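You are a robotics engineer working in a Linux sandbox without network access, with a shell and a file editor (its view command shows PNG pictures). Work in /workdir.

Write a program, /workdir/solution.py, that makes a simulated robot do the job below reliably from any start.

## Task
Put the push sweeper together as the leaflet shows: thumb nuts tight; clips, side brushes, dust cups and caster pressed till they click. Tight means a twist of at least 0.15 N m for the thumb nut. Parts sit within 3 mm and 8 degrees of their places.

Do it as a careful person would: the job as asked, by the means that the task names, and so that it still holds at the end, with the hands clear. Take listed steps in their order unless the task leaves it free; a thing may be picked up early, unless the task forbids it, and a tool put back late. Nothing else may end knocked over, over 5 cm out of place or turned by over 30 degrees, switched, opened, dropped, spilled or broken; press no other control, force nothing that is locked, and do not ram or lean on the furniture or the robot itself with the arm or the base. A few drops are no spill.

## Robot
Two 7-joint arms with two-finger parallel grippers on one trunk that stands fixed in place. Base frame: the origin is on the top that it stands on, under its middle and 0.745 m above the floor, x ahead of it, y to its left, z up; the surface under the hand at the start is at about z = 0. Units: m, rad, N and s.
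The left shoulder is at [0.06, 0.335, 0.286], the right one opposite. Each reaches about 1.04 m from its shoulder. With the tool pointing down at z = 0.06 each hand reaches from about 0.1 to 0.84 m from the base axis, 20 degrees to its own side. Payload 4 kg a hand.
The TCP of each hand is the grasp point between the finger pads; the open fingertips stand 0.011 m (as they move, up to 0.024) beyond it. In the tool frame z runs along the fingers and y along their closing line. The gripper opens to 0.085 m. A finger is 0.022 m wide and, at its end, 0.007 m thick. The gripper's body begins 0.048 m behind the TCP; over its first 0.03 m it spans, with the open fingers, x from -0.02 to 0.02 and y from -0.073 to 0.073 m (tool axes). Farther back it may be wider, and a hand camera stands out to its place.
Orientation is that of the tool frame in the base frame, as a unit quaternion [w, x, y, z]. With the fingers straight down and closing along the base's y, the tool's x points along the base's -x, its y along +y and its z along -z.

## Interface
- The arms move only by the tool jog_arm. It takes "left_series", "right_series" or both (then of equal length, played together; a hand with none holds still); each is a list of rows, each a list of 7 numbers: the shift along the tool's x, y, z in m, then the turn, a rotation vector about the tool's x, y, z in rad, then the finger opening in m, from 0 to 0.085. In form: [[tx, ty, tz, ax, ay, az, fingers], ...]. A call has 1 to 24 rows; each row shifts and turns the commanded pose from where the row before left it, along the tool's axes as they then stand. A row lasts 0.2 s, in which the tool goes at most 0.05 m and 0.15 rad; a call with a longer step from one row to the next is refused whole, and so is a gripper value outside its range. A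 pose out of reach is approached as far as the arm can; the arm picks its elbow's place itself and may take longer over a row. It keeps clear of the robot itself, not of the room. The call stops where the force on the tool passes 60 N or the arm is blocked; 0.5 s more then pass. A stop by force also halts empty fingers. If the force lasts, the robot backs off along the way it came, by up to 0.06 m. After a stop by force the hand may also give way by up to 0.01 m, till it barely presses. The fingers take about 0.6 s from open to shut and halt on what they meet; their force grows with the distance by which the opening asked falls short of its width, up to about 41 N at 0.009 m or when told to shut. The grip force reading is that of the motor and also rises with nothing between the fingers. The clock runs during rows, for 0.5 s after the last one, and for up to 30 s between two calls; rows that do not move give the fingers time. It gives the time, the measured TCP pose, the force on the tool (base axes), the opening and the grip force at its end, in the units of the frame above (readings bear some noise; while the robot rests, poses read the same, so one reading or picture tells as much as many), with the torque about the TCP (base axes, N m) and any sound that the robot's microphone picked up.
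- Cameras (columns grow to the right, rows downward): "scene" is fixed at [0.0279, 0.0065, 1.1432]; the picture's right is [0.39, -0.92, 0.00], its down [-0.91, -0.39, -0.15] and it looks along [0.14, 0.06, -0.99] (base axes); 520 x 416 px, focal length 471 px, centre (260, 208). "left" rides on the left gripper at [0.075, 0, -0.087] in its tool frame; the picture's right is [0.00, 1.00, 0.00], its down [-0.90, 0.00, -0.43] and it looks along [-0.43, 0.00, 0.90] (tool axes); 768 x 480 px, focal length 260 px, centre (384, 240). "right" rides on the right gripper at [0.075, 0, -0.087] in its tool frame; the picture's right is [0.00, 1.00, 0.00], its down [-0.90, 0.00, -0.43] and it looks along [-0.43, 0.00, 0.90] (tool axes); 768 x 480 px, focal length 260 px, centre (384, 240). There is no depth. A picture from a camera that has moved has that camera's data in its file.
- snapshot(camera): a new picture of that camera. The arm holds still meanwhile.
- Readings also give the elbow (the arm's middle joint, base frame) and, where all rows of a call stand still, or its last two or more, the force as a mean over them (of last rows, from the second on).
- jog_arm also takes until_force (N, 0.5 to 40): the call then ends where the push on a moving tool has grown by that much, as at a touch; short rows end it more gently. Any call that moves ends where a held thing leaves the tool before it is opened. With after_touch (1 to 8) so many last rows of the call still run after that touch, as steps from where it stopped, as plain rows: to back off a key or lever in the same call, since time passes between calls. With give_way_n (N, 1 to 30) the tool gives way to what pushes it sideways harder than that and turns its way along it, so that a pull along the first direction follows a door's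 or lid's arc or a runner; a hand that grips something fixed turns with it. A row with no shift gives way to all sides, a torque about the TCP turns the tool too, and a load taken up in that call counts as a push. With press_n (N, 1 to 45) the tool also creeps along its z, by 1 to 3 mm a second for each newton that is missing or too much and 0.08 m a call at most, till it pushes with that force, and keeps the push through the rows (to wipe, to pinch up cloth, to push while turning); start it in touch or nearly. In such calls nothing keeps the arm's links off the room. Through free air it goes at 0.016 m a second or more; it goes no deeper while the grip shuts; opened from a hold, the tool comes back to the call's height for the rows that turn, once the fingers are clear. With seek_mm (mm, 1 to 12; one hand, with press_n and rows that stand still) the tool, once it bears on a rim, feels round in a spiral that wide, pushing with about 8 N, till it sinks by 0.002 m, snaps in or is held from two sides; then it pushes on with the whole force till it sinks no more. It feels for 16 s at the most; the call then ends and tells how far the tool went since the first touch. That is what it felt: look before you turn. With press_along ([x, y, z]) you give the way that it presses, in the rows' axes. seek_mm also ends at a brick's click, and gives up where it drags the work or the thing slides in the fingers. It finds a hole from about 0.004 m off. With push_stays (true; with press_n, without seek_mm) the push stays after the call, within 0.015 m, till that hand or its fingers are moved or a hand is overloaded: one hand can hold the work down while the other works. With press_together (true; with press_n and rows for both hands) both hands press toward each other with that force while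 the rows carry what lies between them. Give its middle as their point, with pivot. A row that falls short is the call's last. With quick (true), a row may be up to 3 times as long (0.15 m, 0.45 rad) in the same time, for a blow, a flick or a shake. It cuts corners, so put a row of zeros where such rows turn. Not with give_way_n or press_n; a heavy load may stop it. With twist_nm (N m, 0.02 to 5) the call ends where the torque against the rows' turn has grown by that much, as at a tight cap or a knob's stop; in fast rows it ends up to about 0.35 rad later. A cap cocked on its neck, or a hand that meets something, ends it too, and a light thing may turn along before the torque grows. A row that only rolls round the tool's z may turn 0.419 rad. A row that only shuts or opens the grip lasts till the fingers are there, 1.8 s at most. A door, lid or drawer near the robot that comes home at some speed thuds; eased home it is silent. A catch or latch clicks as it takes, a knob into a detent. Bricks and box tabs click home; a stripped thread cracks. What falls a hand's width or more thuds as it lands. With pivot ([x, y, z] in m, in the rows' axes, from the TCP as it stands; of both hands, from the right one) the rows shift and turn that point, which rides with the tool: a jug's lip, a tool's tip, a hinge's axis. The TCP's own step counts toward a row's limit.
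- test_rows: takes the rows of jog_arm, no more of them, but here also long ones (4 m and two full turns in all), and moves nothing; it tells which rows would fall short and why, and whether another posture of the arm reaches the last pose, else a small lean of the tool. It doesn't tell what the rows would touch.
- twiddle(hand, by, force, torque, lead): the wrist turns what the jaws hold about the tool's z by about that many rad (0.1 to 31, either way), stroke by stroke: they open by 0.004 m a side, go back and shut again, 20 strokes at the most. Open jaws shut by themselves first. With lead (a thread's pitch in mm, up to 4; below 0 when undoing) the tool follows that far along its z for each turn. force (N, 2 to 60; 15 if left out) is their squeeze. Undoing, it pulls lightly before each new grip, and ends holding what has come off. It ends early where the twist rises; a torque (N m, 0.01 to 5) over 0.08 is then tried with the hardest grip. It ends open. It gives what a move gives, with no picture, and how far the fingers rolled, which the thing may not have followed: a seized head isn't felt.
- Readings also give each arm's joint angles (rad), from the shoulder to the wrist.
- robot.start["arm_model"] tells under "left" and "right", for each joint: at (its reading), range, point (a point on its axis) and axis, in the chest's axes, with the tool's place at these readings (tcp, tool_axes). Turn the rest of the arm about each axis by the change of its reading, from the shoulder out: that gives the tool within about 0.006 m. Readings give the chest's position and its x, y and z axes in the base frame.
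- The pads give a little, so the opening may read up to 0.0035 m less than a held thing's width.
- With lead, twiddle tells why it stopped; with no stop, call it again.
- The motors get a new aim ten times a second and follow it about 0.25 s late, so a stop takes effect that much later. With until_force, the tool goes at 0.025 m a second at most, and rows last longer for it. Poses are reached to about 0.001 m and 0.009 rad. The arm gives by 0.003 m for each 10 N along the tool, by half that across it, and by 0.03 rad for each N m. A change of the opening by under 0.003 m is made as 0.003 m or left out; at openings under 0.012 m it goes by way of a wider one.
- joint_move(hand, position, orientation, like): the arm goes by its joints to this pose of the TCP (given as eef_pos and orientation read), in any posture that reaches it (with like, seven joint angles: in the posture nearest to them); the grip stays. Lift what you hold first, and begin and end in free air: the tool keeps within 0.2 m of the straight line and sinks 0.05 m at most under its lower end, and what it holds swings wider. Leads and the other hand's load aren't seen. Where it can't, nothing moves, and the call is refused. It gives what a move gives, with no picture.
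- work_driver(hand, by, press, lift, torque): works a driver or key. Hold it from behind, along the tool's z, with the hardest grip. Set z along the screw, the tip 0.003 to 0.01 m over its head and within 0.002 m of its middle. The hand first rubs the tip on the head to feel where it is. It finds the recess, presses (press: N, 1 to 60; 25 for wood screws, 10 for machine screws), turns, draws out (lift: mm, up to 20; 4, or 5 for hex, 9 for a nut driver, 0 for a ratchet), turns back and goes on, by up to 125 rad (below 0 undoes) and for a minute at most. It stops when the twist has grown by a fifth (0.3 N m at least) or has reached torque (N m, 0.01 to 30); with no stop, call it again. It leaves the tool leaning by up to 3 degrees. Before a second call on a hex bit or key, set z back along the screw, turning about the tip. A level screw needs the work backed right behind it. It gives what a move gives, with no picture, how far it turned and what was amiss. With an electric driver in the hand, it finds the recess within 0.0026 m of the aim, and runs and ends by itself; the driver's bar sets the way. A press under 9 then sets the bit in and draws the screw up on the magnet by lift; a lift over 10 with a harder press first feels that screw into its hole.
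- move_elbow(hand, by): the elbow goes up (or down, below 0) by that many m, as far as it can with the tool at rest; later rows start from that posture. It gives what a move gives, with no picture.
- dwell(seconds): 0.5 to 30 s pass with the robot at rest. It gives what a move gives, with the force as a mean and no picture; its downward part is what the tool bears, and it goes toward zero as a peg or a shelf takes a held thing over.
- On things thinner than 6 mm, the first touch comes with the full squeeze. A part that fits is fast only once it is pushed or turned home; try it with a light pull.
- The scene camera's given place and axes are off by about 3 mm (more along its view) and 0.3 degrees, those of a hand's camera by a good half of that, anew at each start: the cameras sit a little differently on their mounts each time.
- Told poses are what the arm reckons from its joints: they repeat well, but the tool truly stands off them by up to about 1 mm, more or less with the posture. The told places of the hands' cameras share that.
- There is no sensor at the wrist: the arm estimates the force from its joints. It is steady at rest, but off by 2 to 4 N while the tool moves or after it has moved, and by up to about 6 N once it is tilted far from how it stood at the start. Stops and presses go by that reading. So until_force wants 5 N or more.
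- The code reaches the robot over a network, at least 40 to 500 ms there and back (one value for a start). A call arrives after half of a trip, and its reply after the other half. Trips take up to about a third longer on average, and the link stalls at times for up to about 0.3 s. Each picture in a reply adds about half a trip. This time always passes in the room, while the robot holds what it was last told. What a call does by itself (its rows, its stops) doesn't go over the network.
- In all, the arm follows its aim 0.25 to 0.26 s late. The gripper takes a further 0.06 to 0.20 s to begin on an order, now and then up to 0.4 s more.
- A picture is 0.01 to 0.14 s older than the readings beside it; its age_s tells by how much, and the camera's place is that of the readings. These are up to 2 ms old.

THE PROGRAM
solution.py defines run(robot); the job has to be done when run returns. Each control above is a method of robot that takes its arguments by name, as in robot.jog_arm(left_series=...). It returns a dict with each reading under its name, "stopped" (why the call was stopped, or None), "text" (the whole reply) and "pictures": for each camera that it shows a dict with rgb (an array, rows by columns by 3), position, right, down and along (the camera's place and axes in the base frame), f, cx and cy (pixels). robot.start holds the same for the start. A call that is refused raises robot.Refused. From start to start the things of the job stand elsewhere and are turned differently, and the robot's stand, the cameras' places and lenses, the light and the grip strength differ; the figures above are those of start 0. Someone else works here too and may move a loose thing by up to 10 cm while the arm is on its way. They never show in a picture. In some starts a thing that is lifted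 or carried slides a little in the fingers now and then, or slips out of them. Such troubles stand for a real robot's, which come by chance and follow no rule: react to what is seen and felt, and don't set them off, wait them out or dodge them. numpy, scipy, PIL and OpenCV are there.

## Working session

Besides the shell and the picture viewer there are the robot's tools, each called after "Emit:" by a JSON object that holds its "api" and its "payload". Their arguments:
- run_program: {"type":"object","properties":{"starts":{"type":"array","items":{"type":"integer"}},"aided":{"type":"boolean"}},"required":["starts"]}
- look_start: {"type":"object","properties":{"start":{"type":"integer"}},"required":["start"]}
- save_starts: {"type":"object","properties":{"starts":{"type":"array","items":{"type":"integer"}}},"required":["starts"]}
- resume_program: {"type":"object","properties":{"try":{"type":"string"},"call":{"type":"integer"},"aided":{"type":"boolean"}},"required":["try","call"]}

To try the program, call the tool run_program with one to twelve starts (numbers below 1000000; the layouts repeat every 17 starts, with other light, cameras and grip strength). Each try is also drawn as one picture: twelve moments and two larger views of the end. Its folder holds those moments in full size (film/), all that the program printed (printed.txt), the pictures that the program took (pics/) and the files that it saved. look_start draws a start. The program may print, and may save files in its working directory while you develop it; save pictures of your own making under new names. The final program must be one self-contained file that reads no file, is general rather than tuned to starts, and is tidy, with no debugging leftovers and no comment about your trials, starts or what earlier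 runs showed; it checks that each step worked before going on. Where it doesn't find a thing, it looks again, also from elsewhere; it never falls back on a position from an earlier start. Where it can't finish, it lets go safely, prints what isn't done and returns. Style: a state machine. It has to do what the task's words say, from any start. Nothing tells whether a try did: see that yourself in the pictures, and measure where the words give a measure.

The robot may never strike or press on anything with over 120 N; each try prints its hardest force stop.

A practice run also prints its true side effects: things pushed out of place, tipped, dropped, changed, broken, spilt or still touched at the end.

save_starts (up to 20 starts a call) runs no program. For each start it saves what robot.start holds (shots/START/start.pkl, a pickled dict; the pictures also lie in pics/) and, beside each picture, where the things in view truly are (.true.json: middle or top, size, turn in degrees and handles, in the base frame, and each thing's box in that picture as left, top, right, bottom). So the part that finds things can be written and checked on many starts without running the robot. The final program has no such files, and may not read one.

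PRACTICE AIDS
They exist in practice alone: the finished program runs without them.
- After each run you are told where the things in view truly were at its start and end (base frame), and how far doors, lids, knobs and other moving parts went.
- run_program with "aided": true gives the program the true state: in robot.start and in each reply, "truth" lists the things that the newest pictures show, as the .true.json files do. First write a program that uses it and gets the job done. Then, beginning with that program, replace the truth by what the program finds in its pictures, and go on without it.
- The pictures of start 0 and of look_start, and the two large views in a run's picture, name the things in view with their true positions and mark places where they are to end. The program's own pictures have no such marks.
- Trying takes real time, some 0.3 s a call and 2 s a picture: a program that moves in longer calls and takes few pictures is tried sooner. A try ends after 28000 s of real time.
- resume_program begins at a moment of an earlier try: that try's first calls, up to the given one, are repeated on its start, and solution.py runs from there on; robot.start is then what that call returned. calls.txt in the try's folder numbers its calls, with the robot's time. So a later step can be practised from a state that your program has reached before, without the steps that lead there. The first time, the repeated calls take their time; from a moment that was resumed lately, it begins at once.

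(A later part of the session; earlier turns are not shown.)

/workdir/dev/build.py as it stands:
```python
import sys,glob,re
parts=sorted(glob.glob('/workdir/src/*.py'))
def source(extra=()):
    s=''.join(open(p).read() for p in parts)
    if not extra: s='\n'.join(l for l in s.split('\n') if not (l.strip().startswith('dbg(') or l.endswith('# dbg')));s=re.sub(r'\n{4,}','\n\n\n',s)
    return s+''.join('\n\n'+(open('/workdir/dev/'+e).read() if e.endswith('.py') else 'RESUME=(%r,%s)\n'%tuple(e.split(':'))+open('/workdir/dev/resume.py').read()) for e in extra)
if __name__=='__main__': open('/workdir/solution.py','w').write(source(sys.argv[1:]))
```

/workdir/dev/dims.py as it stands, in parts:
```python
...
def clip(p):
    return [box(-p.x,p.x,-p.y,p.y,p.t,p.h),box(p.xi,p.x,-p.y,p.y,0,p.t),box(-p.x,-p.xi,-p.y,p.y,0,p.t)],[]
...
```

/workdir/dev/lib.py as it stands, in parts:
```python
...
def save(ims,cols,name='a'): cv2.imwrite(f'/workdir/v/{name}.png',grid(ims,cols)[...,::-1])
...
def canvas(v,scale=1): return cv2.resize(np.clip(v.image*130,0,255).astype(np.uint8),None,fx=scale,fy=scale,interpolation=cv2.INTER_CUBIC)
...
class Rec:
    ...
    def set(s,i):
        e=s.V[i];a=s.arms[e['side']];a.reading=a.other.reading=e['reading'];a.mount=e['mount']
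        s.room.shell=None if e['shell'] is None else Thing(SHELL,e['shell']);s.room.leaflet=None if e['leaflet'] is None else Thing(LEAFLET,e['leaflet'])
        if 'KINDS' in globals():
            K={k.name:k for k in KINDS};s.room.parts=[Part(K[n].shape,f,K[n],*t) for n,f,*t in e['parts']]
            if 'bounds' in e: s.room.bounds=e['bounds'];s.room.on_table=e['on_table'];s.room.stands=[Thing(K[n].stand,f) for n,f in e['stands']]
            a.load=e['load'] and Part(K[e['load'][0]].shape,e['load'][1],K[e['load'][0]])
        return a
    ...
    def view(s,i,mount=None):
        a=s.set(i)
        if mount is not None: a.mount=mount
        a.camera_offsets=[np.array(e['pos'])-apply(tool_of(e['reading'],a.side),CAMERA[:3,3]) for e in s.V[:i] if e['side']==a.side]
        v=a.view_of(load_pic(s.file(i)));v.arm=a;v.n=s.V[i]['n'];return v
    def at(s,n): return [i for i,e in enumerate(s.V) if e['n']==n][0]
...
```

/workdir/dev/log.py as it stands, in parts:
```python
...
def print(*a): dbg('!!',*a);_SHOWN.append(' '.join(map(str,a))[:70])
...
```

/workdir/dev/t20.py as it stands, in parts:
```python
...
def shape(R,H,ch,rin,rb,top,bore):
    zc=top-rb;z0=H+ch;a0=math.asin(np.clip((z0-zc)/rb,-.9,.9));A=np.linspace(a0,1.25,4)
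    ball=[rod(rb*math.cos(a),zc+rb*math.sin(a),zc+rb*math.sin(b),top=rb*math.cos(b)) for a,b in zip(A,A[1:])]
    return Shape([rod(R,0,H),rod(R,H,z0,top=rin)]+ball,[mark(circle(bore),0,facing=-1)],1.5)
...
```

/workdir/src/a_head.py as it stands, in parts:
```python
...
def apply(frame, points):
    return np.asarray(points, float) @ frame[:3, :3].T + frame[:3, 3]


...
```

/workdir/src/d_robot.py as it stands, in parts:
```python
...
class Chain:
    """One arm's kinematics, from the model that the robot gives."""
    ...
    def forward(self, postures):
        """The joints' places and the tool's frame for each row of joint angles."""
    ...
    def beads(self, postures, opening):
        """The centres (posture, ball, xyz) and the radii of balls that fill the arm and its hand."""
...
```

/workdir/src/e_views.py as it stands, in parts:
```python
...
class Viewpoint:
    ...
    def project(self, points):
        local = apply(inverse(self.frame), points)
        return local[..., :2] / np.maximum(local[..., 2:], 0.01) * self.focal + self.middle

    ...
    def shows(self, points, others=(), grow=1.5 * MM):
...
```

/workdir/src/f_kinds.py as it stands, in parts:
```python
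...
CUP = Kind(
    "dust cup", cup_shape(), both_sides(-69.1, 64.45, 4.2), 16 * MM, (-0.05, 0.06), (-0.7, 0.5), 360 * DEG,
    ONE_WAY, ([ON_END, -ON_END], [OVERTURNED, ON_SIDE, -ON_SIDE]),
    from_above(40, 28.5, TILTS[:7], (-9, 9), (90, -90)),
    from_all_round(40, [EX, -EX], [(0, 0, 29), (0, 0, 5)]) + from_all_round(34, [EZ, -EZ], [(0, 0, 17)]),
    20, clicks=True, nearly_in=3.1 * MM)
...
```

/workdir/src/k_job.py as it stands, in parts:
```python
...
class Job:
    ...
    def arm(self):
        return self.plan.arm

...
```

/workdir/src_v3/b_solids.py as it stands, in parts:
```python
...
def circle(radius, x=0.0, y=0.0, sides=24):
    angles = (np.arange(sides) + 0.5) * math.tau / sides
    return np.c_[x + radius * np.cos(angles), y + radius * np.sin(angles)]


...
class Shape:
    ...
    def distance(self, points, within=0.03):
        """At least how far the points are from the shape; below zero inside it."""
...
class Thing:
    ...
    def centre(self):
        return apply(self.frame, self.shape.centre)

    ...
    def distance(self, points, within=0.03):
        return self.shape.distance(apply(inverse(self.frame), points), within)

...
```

View /workdir/v/a.png

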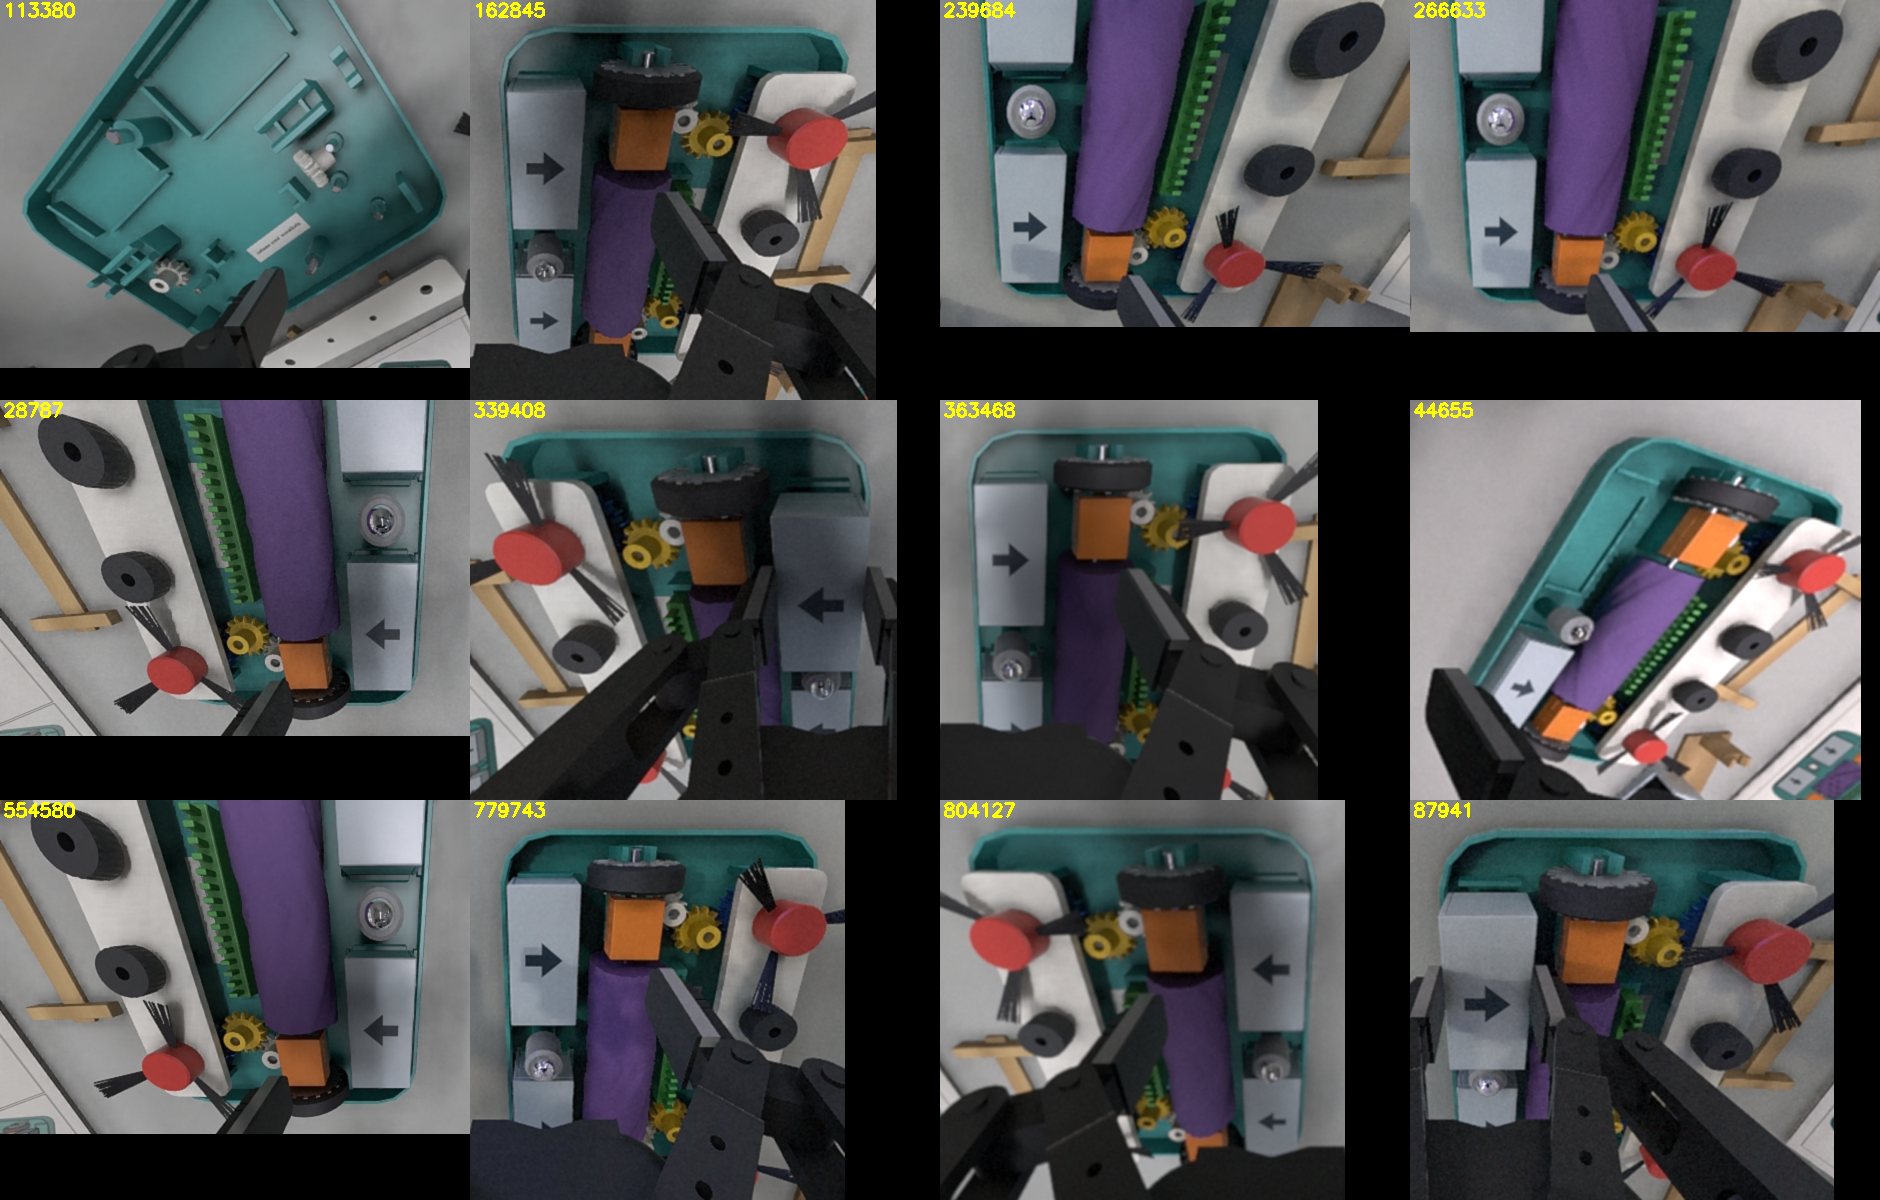

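```bash
cd /workdir/dev; awk '{n=substr($1,2,length($1)-2)+0} n>=900 && n<=1030' /workdir/runs/032_start44655/log.txt | cut -c1-190; cat > t90.py <<'E'
from lib import *
r=Rec('032_start44655')
last=None
for i,e in enumerate(r.V):
    cups=[(np.round(apply(f,CUP.shape.centre),3).tolist(),round(t[3],2)) for n,f,*t in e['parts'] if n=='dust cup' and not t[0] and t[3]>0.3]
    if cups!=last: print(e['n'],cups)
    last=cups
E
python t90.py | head -40
```

```text
[906]   twists [-0.    0.13  0.06  0.27  0.31] [-2.1 -2.5 11.1] [-0.13 -0.32  0.07] [-0.2 -0.2 21. ]
[909]   placed thumb nut 1 [0.74 0.74] [ 0.22  0.21 -0.28] [-0.1  0.1 -0.9]
[909]   colour 80 0.95
[909]   gap 0.7 shell yaw -3.3 [-0.91 -1.62  0.26] [-0.1  0.1  0.4] [ 0.9   0.74 -0.22  1.65  0.22  0.78  1.76]
[915]   twists [0.22 0.39 0.25] [-0.3 -2.6 10.6] [-0.82 -1.28  0.5 ] [ 0.2 -0.2 12.8]
[918]   placed thumb nut 1 [0.8 0.8] [ 0.32  0.25 -0.25] [ 0.1 -0.1  1.3]
[918]   colour 80 0.99
[918]   gap -0.3 shell yaw -3.7 [ 0.52 -1.5  -0.02] [0.1 0.  0.4] [ 0.86  0.75 -0.27  1.64  0.26  0.79  1.86]
[918] RELEASE 1518.2
[920] CHECK 1521.8
[921]   placed thumb nut 1 [0.89 0.9 ] [ 0.2   0.19 -0.24] [0.1 0.1 0.5]
[921]   colour 81 0.99
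[921] RECORD 1521.8
[921] CHOOSE 1521.8
[921] PLAN side brush left 0.28 [ 0.061 -0.087  0.039] [0.472 0.446 0.008] w 27.8 lean 0 0
[921] APPROACH 1521.8
[925]   notice ['side br0.88', 'caster0.75^']
[925]   seen 0.88 True [-0.94 -0.22  0.  ] [0.  0.  0.2]
[925] GRASP 1540.1
[927]   close 0.8 [ 0.06 -0.28 -0.11] [ 0. -0.  0.]
[936]   width 28.0 missed [ 0.19 -0.15 -0.7 ] [ 0.2 -0.1 -0.3] [-1.6  2.8  2.9]
[937] ALIGN 1554.3
[939]   load 0.67 0.67 [ 0.   0.1 -0.1] 0.5 28.0 
[939]   settled 0.74 [ 1.6  0.1 -1.7] [0.  0.2 0.1]
[939]   seat [ 2.43 -0.25 -1.83] [-0.  -0.2  0.1]
[941]   load 0.76 0.75 [ 0.   0.  -0.1] 0.2 28.0 
[941]   settled 0.75 [ 0.   0.  -0.1] [ 0.  -0.2  0. ]
[941]   seat [-0.11  0.19 -0.22] [-0.   0.2  0. ]
[941] INSERT 1570.5
[945]   insert 0 gap 0.3 [-0.2  0.1] [0.5 2.  3.9]
[946]   push 18 gap -1.6 [-0.2  3.9 17.1] False
[947]     heard: snap
[947]   push 30 gap -5.9 [-1.3  3.6 28.5] True
[947] RELEASE 1580.5
[951] CHECK 1586.6
[952]   placed side brush 1 [0.79 0.79] [-0.22  0.23 -1.07] [ 0.4 -0.   0.2]
[952]   colour 80 0.99
[952] RECORD 1586.6
[952] CHOOSE 1586.6
[952] PLAN side brush left 1.56 [0.061 0.087 0.039] [ 0.218 -0.36   0.008] w 27.8 lean 10 10
[952] APPROACH 1586.6
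[956]   notice ['side br0.82']
[956]   seen 0.82 True [ 0.97  2.06 -0.  ] [-0.   0.  -0.1]
[956] GRASP 1595.5
[958]   close 0.75 [0.12 0.12 0.2 ] [0.  0.  0.1]
[967]   width 27.2 missed [0.79 0.65 0.81] [-0.   0.2 -0.2] [0.8 4.5 1.9]
[968] ALIGN 1609.4
[972]   load 0.29 0.61 [ 0.1 -0.2 -0.1] 9.4 27.2 SLID
[972]   settled 0.64 [ 0.8  0.2 -1. ] [-0.7 -0.6 -0.4]
[972]   seat [ 4.54 -0.67 -2.34] [-1.  -8.8  0.3]
[973] ALIGN 1621.6
[975]   load 0.65 0.65 [-0.   0.1  0. ] 0.2 27.2 
[975]   settled 0.66 [-0.1  0.1  0.1] [-0.3 -0.2 -0.3]
[975]   seat [ 0.03 -0.02  0.22] [-0.3  0.1 -0.2]
[977]   load 0.71 0.71 [-0.1  0.1  0.2] 0.4 27.2 
[977]   settled 0.72 [-0.4  0.   0.4] [-0.2 -0.3 -0.2]
[977]   seat [-0.18 -0.3   0.39] [-0.3  0.2 -0. ]
[977] INSERT 1625.8
[981]   insert 0 gap 0.2 [-0.3  0.2] [-1.2  2.2  2.4]
[982]   push 18 gap -0.3 [-3.7  2.4 16.1] False
[983]     heard: snap
[983]   push 30 gap -3.6 [-3.8  3.7 28.5] True
[983] RELEASE 1635.8
[987] CHECK 1641.3
[988]   placed side brush 1 [0.68 0.81] [ 0.31 -0.06 -0.61] [-0.7  0.6 -2.5]
[988]   colour 81 0.99
[988] RECORD 1641.3
[988] CHOOSE 1641.3
[994]   shell 0.11 0.52 [ 1.11  0.6  -0.21] [-0.1  0.   0.2]
[994]   located caster 0.67 [0.383 0.367 0.011] up [-1. -0.  0.] 
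[994] CHOOSE 1664.1
[994] PLAN caster right 4.07 staged [0.383 0.367 0.011] w 23.0 lean 30 50
[994] APPROACH 1664.1
[998]   notice ['dust cu0.79', 'caster0.69^']
[998]   seen 0.69 True [0. 0. 0.] [0. 0. 0.]
[998] GRASP 1680.8
[1000]   close 0.73 [0.09 0.56 0.55] [ 0.3  0.  -0. ]
[1009]   width 22.8 missed [-0.33  0.15  0.57] [ 0.2 -0.1 -0.1] [0.2 1.4 0.9]
[1010] SET_ASIDE 1696.4
[1014]   load 0.62 0.65 [ 3.1 -0.   0. ] 0.4 22.8 
[1014]   missed dust cup [ 0.341 -0.221  0.017] 1
[1014]   notice []
[1023]   missed caster [ 0.259 -0.172  0.015] 0.25
[1023]   notice []
[1023] CHOOSE 1713.8
[1023] SEARCH 1713.8
[1025]   notice ['caster0.62']
[1025] CHOOSE 1717.8
[1025] SEARCH 1717.8
1 []
21 [([0.343, -0.22, 0.017], np.float64(0.41)), ([0.215, 0.422, 0.017], np.float64(0.83))]
23 [([0.215, 0.422, 0.017], np.float64(0.83)), ([0.342, -0.219, 0.017], np.float64(0.83))]
40 [([0.342, -0.219, 0.017], np.float64(0.83)), ([0.215, 0.422, 0.017], np.float64(0.83))]
42 [([0.215, 0.422, 0.017], np.float64(0.83)), ([0.342, -0.22, 0.017], 1)]
44 [([0.215, 0.422, 0.017], np.float64(0.83)), ([0.34, -0.22, 0.017], 1)]
50 [([0.34, -0.22, 0.017], 1), ([0.216, 0.421, 0.017], 1)]
80 [([0.216, 0.421, 0.017], 1), ([0.34, -0.22, 0.017], 1)]
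109 [([0.216, 0.421, 0.017], 1), ([0.342, -0.22, 0.017], 1)]
140 [([0.342, -0.22, 0.017], 1), ([0.217, 0.422, 0.017], 1)]
168 [([0.342, -0.22, 0.017], 1), ([0.217, 0.421, 0.017], 1)]
284 [([0.217, 0.421, 0.017], 1), ([0.34, -0.221, 0.017], 1)]
316 [([0.217, 0.421, 0.017], 1), ([0.341, -0.221, 0.017], 1)]
1000 [([0.341, -0.221, 0.017], 1), ([0.217, 0.42, 0.017], 1)]
1023 [([0.217, 0.42, 0.017], 1)]
1097 [([0.216, 0.421, 0.017], 1)]
1124 [([0.373, 0.144, 0.026], 0.5)]
1131 [([0.373, 0.144, 0.026], 0.5), ([0.217, 0.422, 0.017], 0.5)]
1133 [([0.373, 0.144, 0.026], 0.5), ([0.217, 0.422, 0.017], np.float64(0.91))]
1148 [([0.373, 0.144, 0.026], 0.5)]
1165 [([0.373, 0.144, 0.026], 0.5), ([0.2, -0.111, 0.017], 0.5)]
1167 [([0.373, 0.144, 0.026], 0.5), ([0.2, -0.111, 0.017], np.float64(0.89)), ([-0.107, -0.019, 0.017], np.float64(0.3))]
1179 [([0.373, 0.144, 0.026], 0.5), ([-0.107, -0.019, 0.017], np.float64(0.3))]
1199 [([-0.107, -0.019, 0.017], np.float64(0.3))]
1207 []
```

```bash
cd /workdir/dev; cat > t91.py <<'E'
from lib import *
r=Rec('032_start44655')
ims=[]
for i,e in enumerate(r.V):
    if 900<=e['n']<=1030:
        v=r.view(i)
        P=np.array([[0.341,-0.221,0.017],[0.408,-0.066,0.02]])
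        s=v.shows(P,[])
        if s.any():
            im=canvas(v)
            for p,c in zip(v.project(P),[(255,0,0),(0,255,0)]): cv2.circle(im,tuple(int(x) for x in np.clip(p,-999,999)),12,c,1)
            cv2.putText(im,f"{e['n']} {e['side']}",(3,16),0,0.6,(255,255,0),2);ims.append(cv2.resize(im,None,fx=0.62,fy=0.62,interpolation=cv2.INTER_AREA))
print(len(ims));save(ims[-16:],4)
E
python t91.py; sed -n '950,1016p' /workdir/runs/032_start44655/calls.txt | cut -c1-150 | grep -v "snapshot" | head -70
```

```text
6
950 1585.2 s jog_arm
951 1586.6 s jog_arm
953 1589.6 s joint_move
954 1593.8 s joint_move
955 1595.5 s joint_move
957 1597.9 s jog_arm
959 1599.2 s jog_arm
960 1600.2 s jog_arm
961 1601.2 s jog_arm
962 1602.2 s jog_arm
963 1603.3 s jog_arm
964 1604.3 s jog_arm
965 1605.3 s jog_arm
966 1606.3 s jog_arm
967 1607.4 s jog_arm
968 1609.4 s jog_arm
969 1610.3 s joint_move
970 1612.2 s joint_move
971 1620.2 s joint_move
973 1621.6 s jog_arm
974 1624.3 s joint_move
976 1625.8 s jog_arm
978 1627.4 s jog_arm
979 1628.5 s jog_arm
980 1629.5 s jog_arm
981 1630.5 s jog_arm
982 1633.1 s jog_arm
983 1635.8 s jog_arm
984 1637.2 s jog_arm
985 1638.8 s jog_arm
986 1639.8 s jog_arm
987 1641.3 s jog_arm
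989 1646.3 s joint_move
991 1652.7 s joint_move
993 1664.1 s joint_move
995 1675.1 s joint_move
996 1678.1 s joint_move
997 1680.8 s joint_move
999 1684.6 s jog_arm
1001 1685.8 s jog_arm
1002 1686.8 s jog_arm
1003 1687.9 s jog_arm
1004 1689.0 s jog_arm
1005 1690.1 s jog_arm
1006 1691.1 s jog_arm
1007 1692.1 s jog_arm
1008 1693.1 s jog_arm
1009 1694.3 s jog_arm
1010 1696.4 s jog_arm
1011 1698.5 s joint_move
1012 1701.3 s joint_move
1013 1702.6 s joint_move
1015 1704.8 s jog_arm
1016 1705.9 s jog_arm
```

View /workdir/v/a.png

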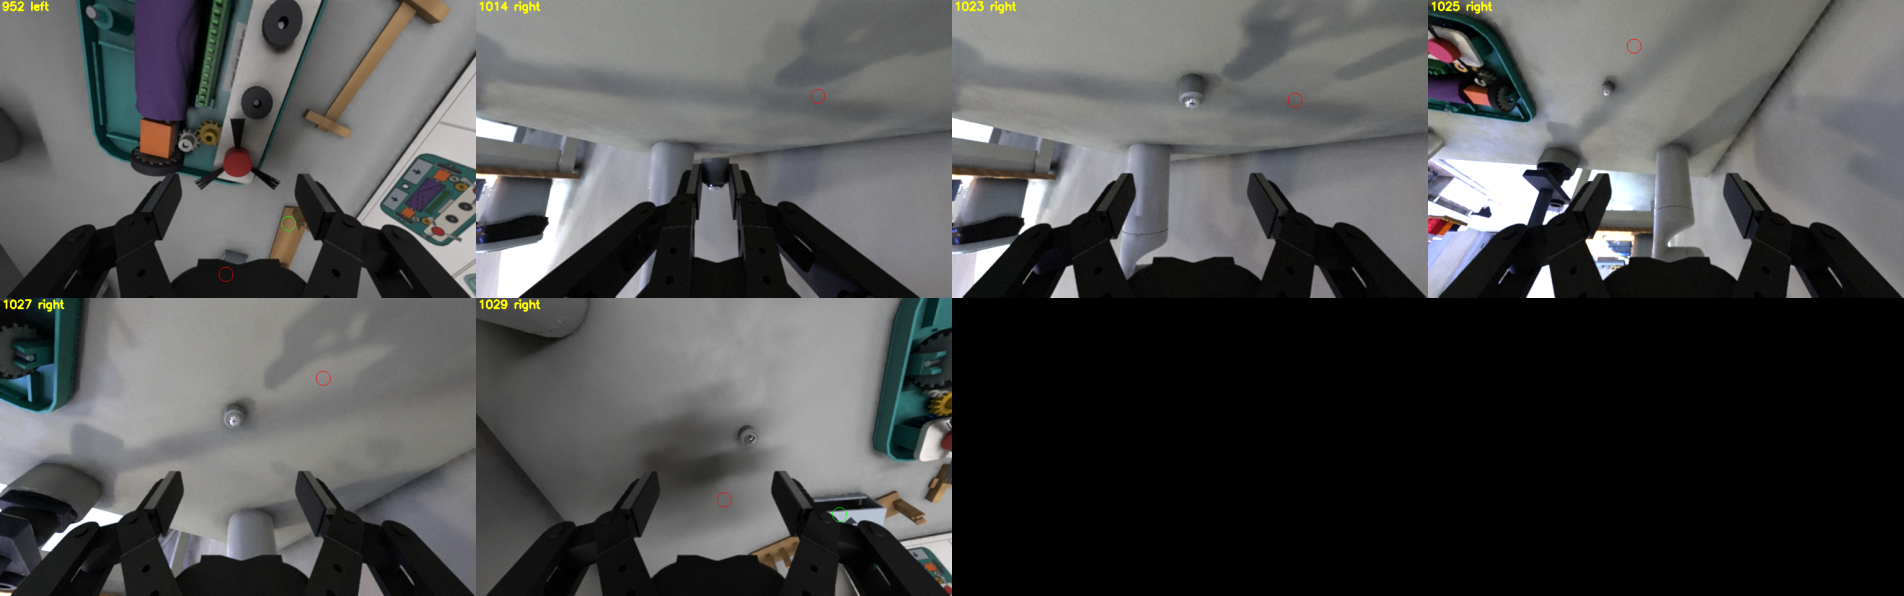

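```bash
cd /workdir/dev; cat log.py; cat t53.py; ls /workdir/runs/032_start44655 | head -20; cat ../src/d_robot.py
```

```text
import pickle, time as _time, traceback
LOG={'views':[],'calls':[]}
np.set_printoptions(suppress=True,linewidth=200,precision=3)
import builtins
_F=open('log.txt','w');_SHOWN=[]
def dbg(*a): builtins.print(f'[{len(LOG["calls"])}]',*a,file=_F,flush=True)
def print(*a): dbg('!!',*a);_SHOWN.append(' '.join(map(str,a))[:70])
_call=Arm.call
def _logged_call(self,control,aim=None,**a):
    try: r=_call(self,control,aim,**a)
    except Slip: LOG['calls'].append((control,a,{k:v for k,v in self.reading.items() if k not in('pictures','arm_model')}));raise
    LOG['calls'].append((control,a,{k:v for k,v in r.items() if k not in('pictures',)}))
    for l in r['text'].split('\n'):
        if l.startswith('heard'): dbg('   ',l)
    return r
Arm.call=_logged_call
_view_of=Arm.view_of
def _logged_view(self,picture):
    room=self.room
    LOG['views'].append(dict(n=len(LOG['calls']),side=self.side,mount=self.mount,reading={k:v for k,v in self.reading.items() if k not in('pictures','arm_model','text')},
        shell=room.shell and room.shell.frame,leaflet=room.leaflet and room.leaflet.frame,pos=picture['position'],open={k.name:len(v) for k,v in room.open_places.items()},bounds=room.bounds.copy(),on_table=room.on_table,stands=[(next(k.name for k in KINDS if k.stand is t.shape),t.frame) for t in room.stands],
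        parts=[(p.kind.name,p.frame,p.fitted,p.score,p.seen_from,p.evidence,p.eyes,p.studied,p.askew) for p in room.parts],load=self.load and (self.load.kind.name,self.load.frame)))
    v=_view_of(self,picture); v.n=len(LOG['calls']); return v
Arm.view_of=_logged_view
_run=run
def run(robot):
    LOG['start']={k:v for k,v in robot.start.items() if k!='pictures'}
    try: _run(robot)
    except Exception: dbg(traceback.format_exc());builtins.print(traceback.format_exc()[-500:])
    pickle.dump(LOG,open('log.pkl','wb')); builtins.print(len(_SHOWN),'msgs:',' | '.join(list(dict.fromkeys(_SHOWN))[-4:]),'cpu',round(_time.process_time()))
from lib import *
import lib
exec(open('resume.py').read())
LOG={'calls':[]}
def job_at(run,n):
    global RESUME
    RESUME=(run,n);log=pickle.load(open(f'/workdir/runs/{run}/log.pkl','rb'));reading=dict(log['start'])
    for c,a,r in log['calls'][:n]: reading.update(r)
    return resumed_job(Sim(reading))
if __name__=='__main__':
    job=job_at(sys.argv[1],int(sys.argv[2]));room=job.room
    if len(sys.argv)>3:
        room.parts=[p for p in room.parts if not(p.kind is NUT and p.centre[0]>0)];room.open_places[NUT]=NUT.places[:1]
    for p in room.loose: p.studied=p.is_sure
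    s=State.CHOOSE;t=time.time()
    while s is State.CHOOSE:
        print(s,round(time.time()-t));s=getattr(job,s.name.lower())()
    print(s,job.robot.n,round(time.time()-t))
    p=job.plan;hover=backed_off(p.part.frame@p.grasp,rise_of(p.part));job.arm.other.park([hover,job.seat(0.05)]);print(job.arm.can_open_wide(job.arm.chain.solve(hover[None])[0][0]))
    job.arm.set_grip(p.width+2*p.play);job.arm.travel(hover);print(job.arm.clearance(job.arm.posture[None],job.arm.opening,[]),job.robot.n)
calls.txt
film
film.png
log.pkl
log.txt
pics
printed.txt
solution.py


# ---------------------------------------------------------------- the robot's body

FULL_OPEN = 0.085
CAMERA = pose((0.075, 0, -0.0874), turn(EY * -0.445) @ turn(EZ * math.pi / 2))
FOCAL, PICTURE_SIZE = 260.0, np.array([768, 480])
POLE = Thing(Shape([rod(50, 0, 90, sides=12), box(-110, 70, -34, 34, 86, 122),
                    prism(circle(22, sides=8), 100, 700, top=circle(22, -145, sides=8)),
                    box(-220, 20, -110, 110, 700, 950)]), np.eye(4))
HAND_BULK = Shape([box(-22, 22, -76, 76, -105, 26), box(-60, 100, -55, 55, -190, -80)])


def tip_reach(opening):
    """How far the fingertips stand beyond the TCP; they swing on links 57.5 mm long."""
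    return math.sqrt(0.0575 ** 2 - (opening / 2 - 0.0057) ** 2) - 0.033


@lru_cache(maxsize=None)
def hand_shape(opening_mm):
    """The gripper as its camera sees it, in the tool's frame."""
    half, tip = opening_mm / 2, tip_reach(opening_mm * MM) / MM
    links = np.float32([(half + 1, tip - 38), (half + 15, tip - 37), (half + 32, tip - 46),
                        (70, -80), (70, -105), (5, -105), (5, -75)])
    solids = [box(-17, 17, -32, 32, -105, -54), rod(39, -160, -100, sides=12)]
    for s in (1, -1):
        solids += [box(-11, 11, s * half, s * (half + 7.5), tip - 38, tip),
                   box(-9, 9, s * (half + 7), s * (half + 13), tip - 45, tip - 6.5),
                   prism(cv2.convexHull(links)[:, 0] * (s, 1), -19.5, 19.5, 0)]
    return Shape(solids)


@lru_cache(maxsize=None)
def hand_beads(opening_mm):
    """Balls (x, y, z, radius) that fill the gripper, in the tool's frame."""
    half, tip = opening_mm / 2, tip_reach(opening_mm * MM) / MM
    finger = [(x, half + y, tip - 0.5, 0.5) for x in (-10.5, -3.5, 3.5, 10.5) for y in (0.5, 7)]
    finger += [(x, half + 3.75, tip - z, 3.75) for x in (-7.5, 0, 7.5) for z in (4, 11, 18, 26)]
    finger += [(x, half + y, tip - z, r) for x in (-4.5, 4.5) for y, z, r in ((9, 10, 4), (11, 20, 7))]
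    finger += [(0, half + 14, tip - 33, 12), (0, half + 17, tip - 48, 18)]
    finger += [(0, 43 + half / 6, z, 22) for z in (-62, -88)]
    body = [(0, 0, -72, 20), (0, 0, -95, 30), (0, 0, -122, 42), (-42, 0, -103, 28),
            (79, 10, -99, 23), (79, -10, -99, 23), (52, 22, -152, 36), (52, -22, -152, 36)]
    return np.vstack([finger, np.multiply(finger, (1, -1, 1, 1)), body]) * MM


@lru_cache(maxsize=None)
def link_shape(length_mm, radius_mm):
    return Shape([rod(radius_mm, -0.8 * radius_mm, length_mm + 0.8 * radius_mm, sides=10)])


def link(start, end, radius_mm):
    return Thing(link_shape(round(norm(end - start) / 0.01) * 10, radius_mm), pose(start, aligning(EZ, end - start)))


class Chain:
    """One arm's kinematics, from the model that the robot gives."""

    # the joints between which balls are strung, the share of the way for each ball, their radius
    LIMBS = ((1, 3, (0.3, 0.47, 0.65, 0.82, 1), 0.066), (3, 5, (0.2, 0.4, 0.6, 0.8), 0.056),
             (5, 6, (0, 0.4, 0.75), 0.05))
    UPPER_BEADS, LIMB_BEADS = 5, 12

    def __init__(self, start, side):
        model, chest = start["arm_model"][side], np.array(start["chest position"])
        self.zero, self.limits = np.array(model["at"]), np.array(model["range"])
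        self.points, self.axes = np.array(model["point"]) + chest, unit(np.array(model["axis"]))
        self.tool = pose(model["tcp"] + chest, Rotation.from_matrix(np.transpose(model["tool_axes"])).as_matrix())
        points, tools = self.forward(np.zeros((1, 7)))
        self.shoulder = np.r_[points[0, 0, :2], points[0, 1, 2]]
        self.upper, self.fore, self.hand = np.diff([*points[0, [1, 3, 5], 2], tools[0, 2, 3]])
        turned = [self.forward(np.eye(7)[[k]] * 0.1)[1][0] @ inverse(tools[0]) for k in range(7)]
        self.senses = np.sign([turn_of(frame).sum() for frame in turned])

    def forward(self, postures):
        """The joints' places and the tool's frame for each row of joint angles."""
        axes, place = np.eye(3)[None], np.zeros((len(postures), 3))
        points = []
        for point, axis, angles in zip(self.points, self.axes, (postures - self.zero).T):
            points.append(axes @ point + place)
            axes = axes @ Rotation.from_rotvec(angles[:, None] * axis).as_matrix()
            place = points[-1] - axes @ point
        frames = np.tile(np.eye(4), (len(postures), 1, 1))
        frames[:, :3, :3], frames[:, :3, 3] = axes, place
        return np.stack(points, 1), frames @ self.tool

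    def solve(self, tools):
        """Joint angles with the elbow straight up, and how far (rad) they are inside the joints' ranges."""
        wrist = tools[:, :3, 3] - self.hand * tools[:, :3, 2] - self.shoulder
        out, heading = norm(wrist[:, :2]), np.arctan2(wrist[:, 1], wrist[:, 0])
        bend = (out ** 2 + wrist[:, 2] ** 2 - self.upper ** 2 - self.fore ** 2) / (2 * self.upper * self.fore)
        elbow = np.arccos(np.clip(bend, -1, 1))
        lift = np.arctan2(out, wrist[:, 2]) - np.arctan2(self.fore * np.sin(elbow),
                                                         self.upper + self.fore * np.cos(elbow))
        forearm = Rotation.from_euler("ZY", np.c_[heading, lift + elbow]).as_matrix()
        rest = forearm.transpose(0, 2, 1) @ tools[:, :3, :3] @ turn(EZ * math.pi)
        sign = np.where(rest[:, 0, 2] < 0, -1, 1)
        postures = np.c_[heading, lift, 0 * lift, elbow, np.arctan2(sign * rest[:, 1, 2], sign * rest[:, 0, 2]),
                         sign * np.arccos(np.clip(rest[:, 2, 2], -1, 1)),
                         np.arctan2(sign * rest[:, 2, 1], -sign * rest[:, 2, 0])] * self.senses
        slack = np.minimum(postures - self.limits[:, 0], self.limits[:, 1] - postures)
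        slack[:, 3] = np.minimum(slack[:, 3], elbow - 0.25)
        slack[:, 6] -= 0.1
        return postures, np.minimum(slack.min(1), 3 * (out - 0.12))

    def beads(self, postures, opening):
        """The centres (posture, ball, xyz) and the radii of balls that fill the arm and its hand."""
        points, tools = self.forward(postures)
        hand = hand_beads(round(opening / MM))
        centres = [points[:, [a]] + (points[:, [b]] - points[:, [a]]) * np.reshape(shares, (1, -1, 1))
                   for a, b, shares, _ in self.LIMBS]
        centres.append(hand[:, :3] @ tools[:, :3, :3].transpose(0, 2, 1) + tools[:, None, :3, 3])
        radii = [radius for _, _, shares, radius in self.LIMBS for _ in shares]
        return np.concatenate(centres, 1), np.r_[radii, hand[:, 3]]

    def column(self):
        return link(self.shoulder * (1, 1, 0), self.shoulder, 52)

    def raised_arm(self):
        return link(self.shoulder, self.shoulder + EZ * self.upper, 85)

    def limbs(self, posture):
        points = self.forward(posture[None])[0][0]
        return [link(points[1], points[3], 68), link(points[3], points[5], 60), link(points[5], points[6], 50)]
```

```bash
cd /workdir/dev; cat > t92.py <<'E'
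from lib import *
r=Rec('032_start44655');C=r.log['calls']
r.set(r.at(958));cup=[p for p in r.room.parts if p.kind is CUP and p.centre[1]<0][0]
for k in range(951,1014):
    c,a,rep=C[k]
    if c=='joint_move':
        s=a['hand'];arm=r.arms[s];q0=np.array(C[k-1][2][s+'_joint angles']);q1=np.array(rep[s+'_joint angles'])
        path=np.linspace(q0,q1,40);cen,rad=arm.chain.beads(path,0.085);T=arm.chain.forward(path)[1]
        d=(cup.distance(cen.reshape(-1,3)).reshape(40,-1)-rad).min(1)
        print(k+1,s,'dt',round(rep['time']-C[k-1][2]['time'],1),'like err',np.abs(q1-a['like']).max().round(3),'dq',(q1-q0).round(2),'from',T[0,:3,3],'to',T[-1,:3,3],'minz',T[:,2,3].min().round(3),'gap',d.min().round(3),rep[s+'_wrist_force'])
E
python t92.py; python - <<'E'
import pickle
C=pickle.load(open('/workdir/runs/032_start44655/log.pkl','rb'))['calls']
for k in (968,969,970): print(C[k][2]['text'][:700]);print()
E
```

```text
time: 1610.3
left_eef_pos: [0.2156, -0.362, 0.1028]
left_orientation: [0.043, 0.874, 0.478, -0.078]
left_wrist_force: [1.2, 2.1, 0.1]
left_moment: [-0.18, 0.01, -0.12]
left_width: 0.0272
left_finger_force: 32.4
left_joint angles: [1.297, 1.065, 0.021, 0.77, -0.164, 1.194, -2.236]
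left_elbow: [0.165, -0.023, 0.489]
right_eef_pos: [0.2897, -0.3305, 0.4992]
right_orientation: [0.001, 1.0, 0.001, 0.002]
right_wrist_force: [0.8, 0.7, 1.0]
right_moment: [-0.09, 0.18, 0.05]
right_width: 0.0852
right_finger_force: 0.1
right_joint angles: [0.012, -0.159, 0.012, 1.381, 0.003, 1.916, 0.003]
right_elbow: [-0.0059, -0.3361, 0.7009]
chest position: [0.0001, 0.0, 0.2857]
chest axes: [[1.0, 0.0, 0.0], [0.0,

time: 1612.2
left_eef_pos: [0.4158, -0.2525, 0.0374]
left_orientation: [0.045, 0.894, 0.441, 0.072]
left_wrist_force: [-0.1, 0.1, 2.5]
left_moment: [-0.16, -0.25, -0.02]
left_width: 0.0272
left_finger_force: 33.4
left_joint angles: [1.103, 1.08, 0.047, 0.955, 0.115, 1.014, -2.054]
left_elbow: [0.232, 0.0008, 0.4833]
right_eef_pos: [0.2898, -0.3304, 0.4993]
right_orientation: [0.001, 1.0, 0.001, 0.002]
right_wrist_force: [0.8, 0.8, 1.0]
right_moment: [-0.09, 0.18, 0.05]
right_width: 0.0852
right_finger_force: 0.1
right_joint angles: [0.012, -0.159, 0.012, 1.381, 0.003, 1.916, 0.003]
right_elbow: [-0.0059, -0.3361, 0.7009]
chest position: [0.0001, 0.0, 0.2857]
chest axes: [[1.0, 0.0001, 0.0], 

time: 1620.2
left_eef_pos: [0.3183, 0.2147, 0.1032]
left_orientation: [-0.044, 0.846, -0.526, -0.075]
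left_wrist_force: [0.3, 2.1, 0.3]
left_moment: [-0.27, -0.01, 0.03]
left_width: 0.0272
left_finger_force: 32.6
left_joint angles: [0.494, 0.393, -0.031, 2.19, 0.161, 0.714, 0.457]
left_elbow: [0.2039, 0.2589, 0.6751]
right_eef_pos: [0.2897, -0.3304, 0.4992]
right_orientation: [0.001, 1.0, 0.001, 0.002]
right_wrist_force: [0.9, 0.7, 1.0]
right_moment: [-0.08, 0.19, 0.05]
right_width: 0.0852
right_finger_force: 0.1
right_joint angles: [0.012, -0.159, 0.012, 1.381, 0.003, 1.916, 0.003]
right_elbow: [-0.0059, -0.3361, 0.7009]
chest position: [0.0001, 0.0, 0.2857]
chest axes: [[1.0, 0.0, 0.0], [0
Traceback (most recent call last):
  File "/workdir/dev/t92.py", line 7, in <module>
    s=a['hand'];arm=r.arms[s];q0=np.array(C[k-1][2][s+'_joint angles']);q1=np.array(rep[s+'_joint angles'])
                                          ~~~~~~~~~^^^^^^^^^^^^^^^^^^^
KeyError: 'right_joint angles'
```

```bash
cd /workdir/dev; cat > t92.py <<'E'
from lib import *
r=Rec('032_start44655');C=r.log['calls']
r.set(r.at(958));cup=[p for p in r.room.parts if p.kind is CUP and p.centre[1]<0][0]
arm=r.set(r.at(972));load=arm.load;r.set(r.at(958))
for k in (968,969,970):
    c,a,rep=C[k]
    s='left';q0=np.array(C[k-1][2][s+'_joint angles']);q1=np.array(rep[s+'_joint angles'])
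    path=np.linspace(q0,q1,40);cen,rad=arm.chain.beads(path,0.027);T=arm.chain.forward(path)[1]
    d=(cup.distance(cen.reshape(-1,3)).reshape(40,-1)-rad).min(1)
    dl=[cup.distance(apply(t@load.frame,load.shape.points)).min() for t in T]
    print(k+1,s,'dt',round(rep['time']-C[k-1][2]['time'],1),'like err',np.abs(q1-a['like']).max().round(3),'dq',(q1-q0).round(2),'gap',d.min().round(3),'load gap',np.min(dl).round(3))
    print(T[::4,:3,3])
E
python t92.py; cat > t93.py <<'E'
from lib import *
for d in sorted(glob.glob('/workdir/runs/03[02]_*')):
    log=pickle.load(open(d+'/log.pkl','rb'));st=dict(log['start']);ch={s:Chain(st,s) for s in('left','right')};low=[];n=0
    C=log['calls']
    for k,(c,a,rep) in enumerate(C):
        if c=='joint_move':
            s=a['hand'];path=np.linspace(st[s+'_joint angles'],rep[s+'_joint angles'],20);cen,rad=ch[s].beads(path,st[s+'_width']);z=(cen[...,2]-rad).min(1);n+=1
            if z.min()<0.058: low.append((k+1,*np.round([z[0]*1e3,z.min()*1e3,z[-1]*1e3]).astype(int).tolist()))
        st.update(rep)
    print(d.split('/')[-1],n,low)
E
python t93.py
```

```text
969 left dt 0.9 like err 2.236 dq [0. 0. 0. 0. 0. 0. 0.] gap 0.087 load gap 0.089
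[[ 0.215 -0.362  0.103]
 [ 0.215 -0.362  0.103]
 [ 0.215 -0.362  0.103]
 [ 0.215 -0.362  0.103]
 [ 0.215 -0.362  0.103]
 [ 0.215 -0.362  0.103]
 [ 0.215 -0.362  0.103]
 [ 0.215 -0.362  0.103]
 [ 0.215 -0.362  0.103]
 [ 0.215 -0.362  0.103]]
970 left dt 1.9 like err 0.027 dq [-0.19  0.02  0.03  0.18  0.28 -0.18  0.18] gap -0.001 load gap -0.003
[[ 0.215 -0.362  0.103]
 [ 0.238 -0.354  0.095]
 [ 0.26  -0.344  0.087]
 [ 0.282 -0.335  0.08 ]
 [ 0.303 -0.324  0.073]
 [ 0.324 -0.313  0.066]
 [ 0.344 -0.302  0.06 ]
 [ 0.364 -0.289  0.053]
 [ 0.383 -0.277  0.048]
 [ 0.402 -0.264  0.042]]
971 left dt 8.0 like err 0.032 dq [-0.61 -0.69 -0.08  1.23  0.05 -0.3   2.51] gap 0.011 load gap 0.028
[[ 0.416 -0.253  0.038]
 [ 0.433 -0.205  0.047]
 [ 0.444 -0.155  0.056]
 [ 0.448 -0.104  0.064]
 [ 0.446 -0.053  0.072]
 [ 0.437 -0.002  0.079]
 [ 0.423  0.047  0.086]
 [ 0.403  0.095  0.092]
 [ 0.377  0.141  0.097]
 [ 0.345  0.184  0.101]]
030_start235687 182 [(1057, 79, 51, 51), (1058, 51, 51, 116), (1070, 76, 58, 66)]
030_start288331 157 [(87, 141, 16, 16), (88, 16, 16, 84), (103, 85, 47, 47), (104, 47, 47, 85), (267, 66, 53, 88), (284, 87, 43, 48), (285, 48, 48, 142), (1140, 78, 34, 34), (1141, 34, 34, 78)]
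030_start323893 133 [(1038, 98, 57, 57), (1039, 57, 56, 98)]
030_start35168 124 [(693, 109, 55, 55), (694, 55, 55, 86), (719, 83, 56, 90)]
030_start55707 124 [(1050, 83, 56, 73)]
030_start602300 161 [(215, 133, 41, 41), (216, 41, 41, 98), (1071, 91, 33, 33), (1072, 33, 33, 77)]
030_start682426 194 [(705, 67, 41, 87)]
030_start694548 117 [(1002, 76, 32, 32), (1003, 32, 32, 79), (1018, 77, 32, 32), (1019, 32, 32, 61), (1058, 61, 42, 78), (1160, 138, 51, 51), (1161, 51, 51, 103)]
030_start729926 142 [(1106, 83, 53, 54), (1107, 54, 54, 98)]
030_start901994 171 [(453, 57, 57, 127)]
030_start923133 128 [(48, 88, 26, 26), (49, 26, 26, 69), (1120, 77, 47, 97)]
030_start96 147 [(298, 92, 53, 53), (299, 53, 24, 24), (300, 24, 24, 82), (328, 83, 53, 93), (1131, 78, 4, 4), (1132, 4, 4, 78), (1167, 79, 43, 43), (1168, 43, 37, 77)]
032_start113380 92 []
032_start162845 157 [(1152, 78, 44, 44), (1153, 44, 43, 79)]
032_start239684 150 [(1144, 79, 51, 139), (1156, 76, 29, 74)]
032_start266633 182 [(1279, 78, 33, 34), (1280, 34, 34, 79)]
032_start28787 287 [(285, 80, 55, 55), (286, 55, 55, 100), (1165, 76, 48, 57), (1166, 57, 57, 98)]
032_start339408 202 [(471, 69, 48, 59), (1069, 317, 23, 23), (1070, 23, 23, 87), (1085, 79, 34, 36), (1086, 36, 36, 140)]
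032_start363468 134 [(1162, 126, 48, 76)]
032_start44655 229 [(954, 87, 41, 41), (955, 41, 41, 90), (970, 77, 10, 10), (971, 10, 10, 78)]
032_start554580 296 [(295, 79, 57, 57), (296, 57, 57, 86)]
032_start779743 128 []
032_start804127 136 [(1050, 78, 34, 34), (1051, 34, 19, 19), (1052, 19, 19, 79)]
032_start87941 139 [(385, 88, 49, 74), (1062, 120, 39, 39), (1063, 39, 39, 77)]
```

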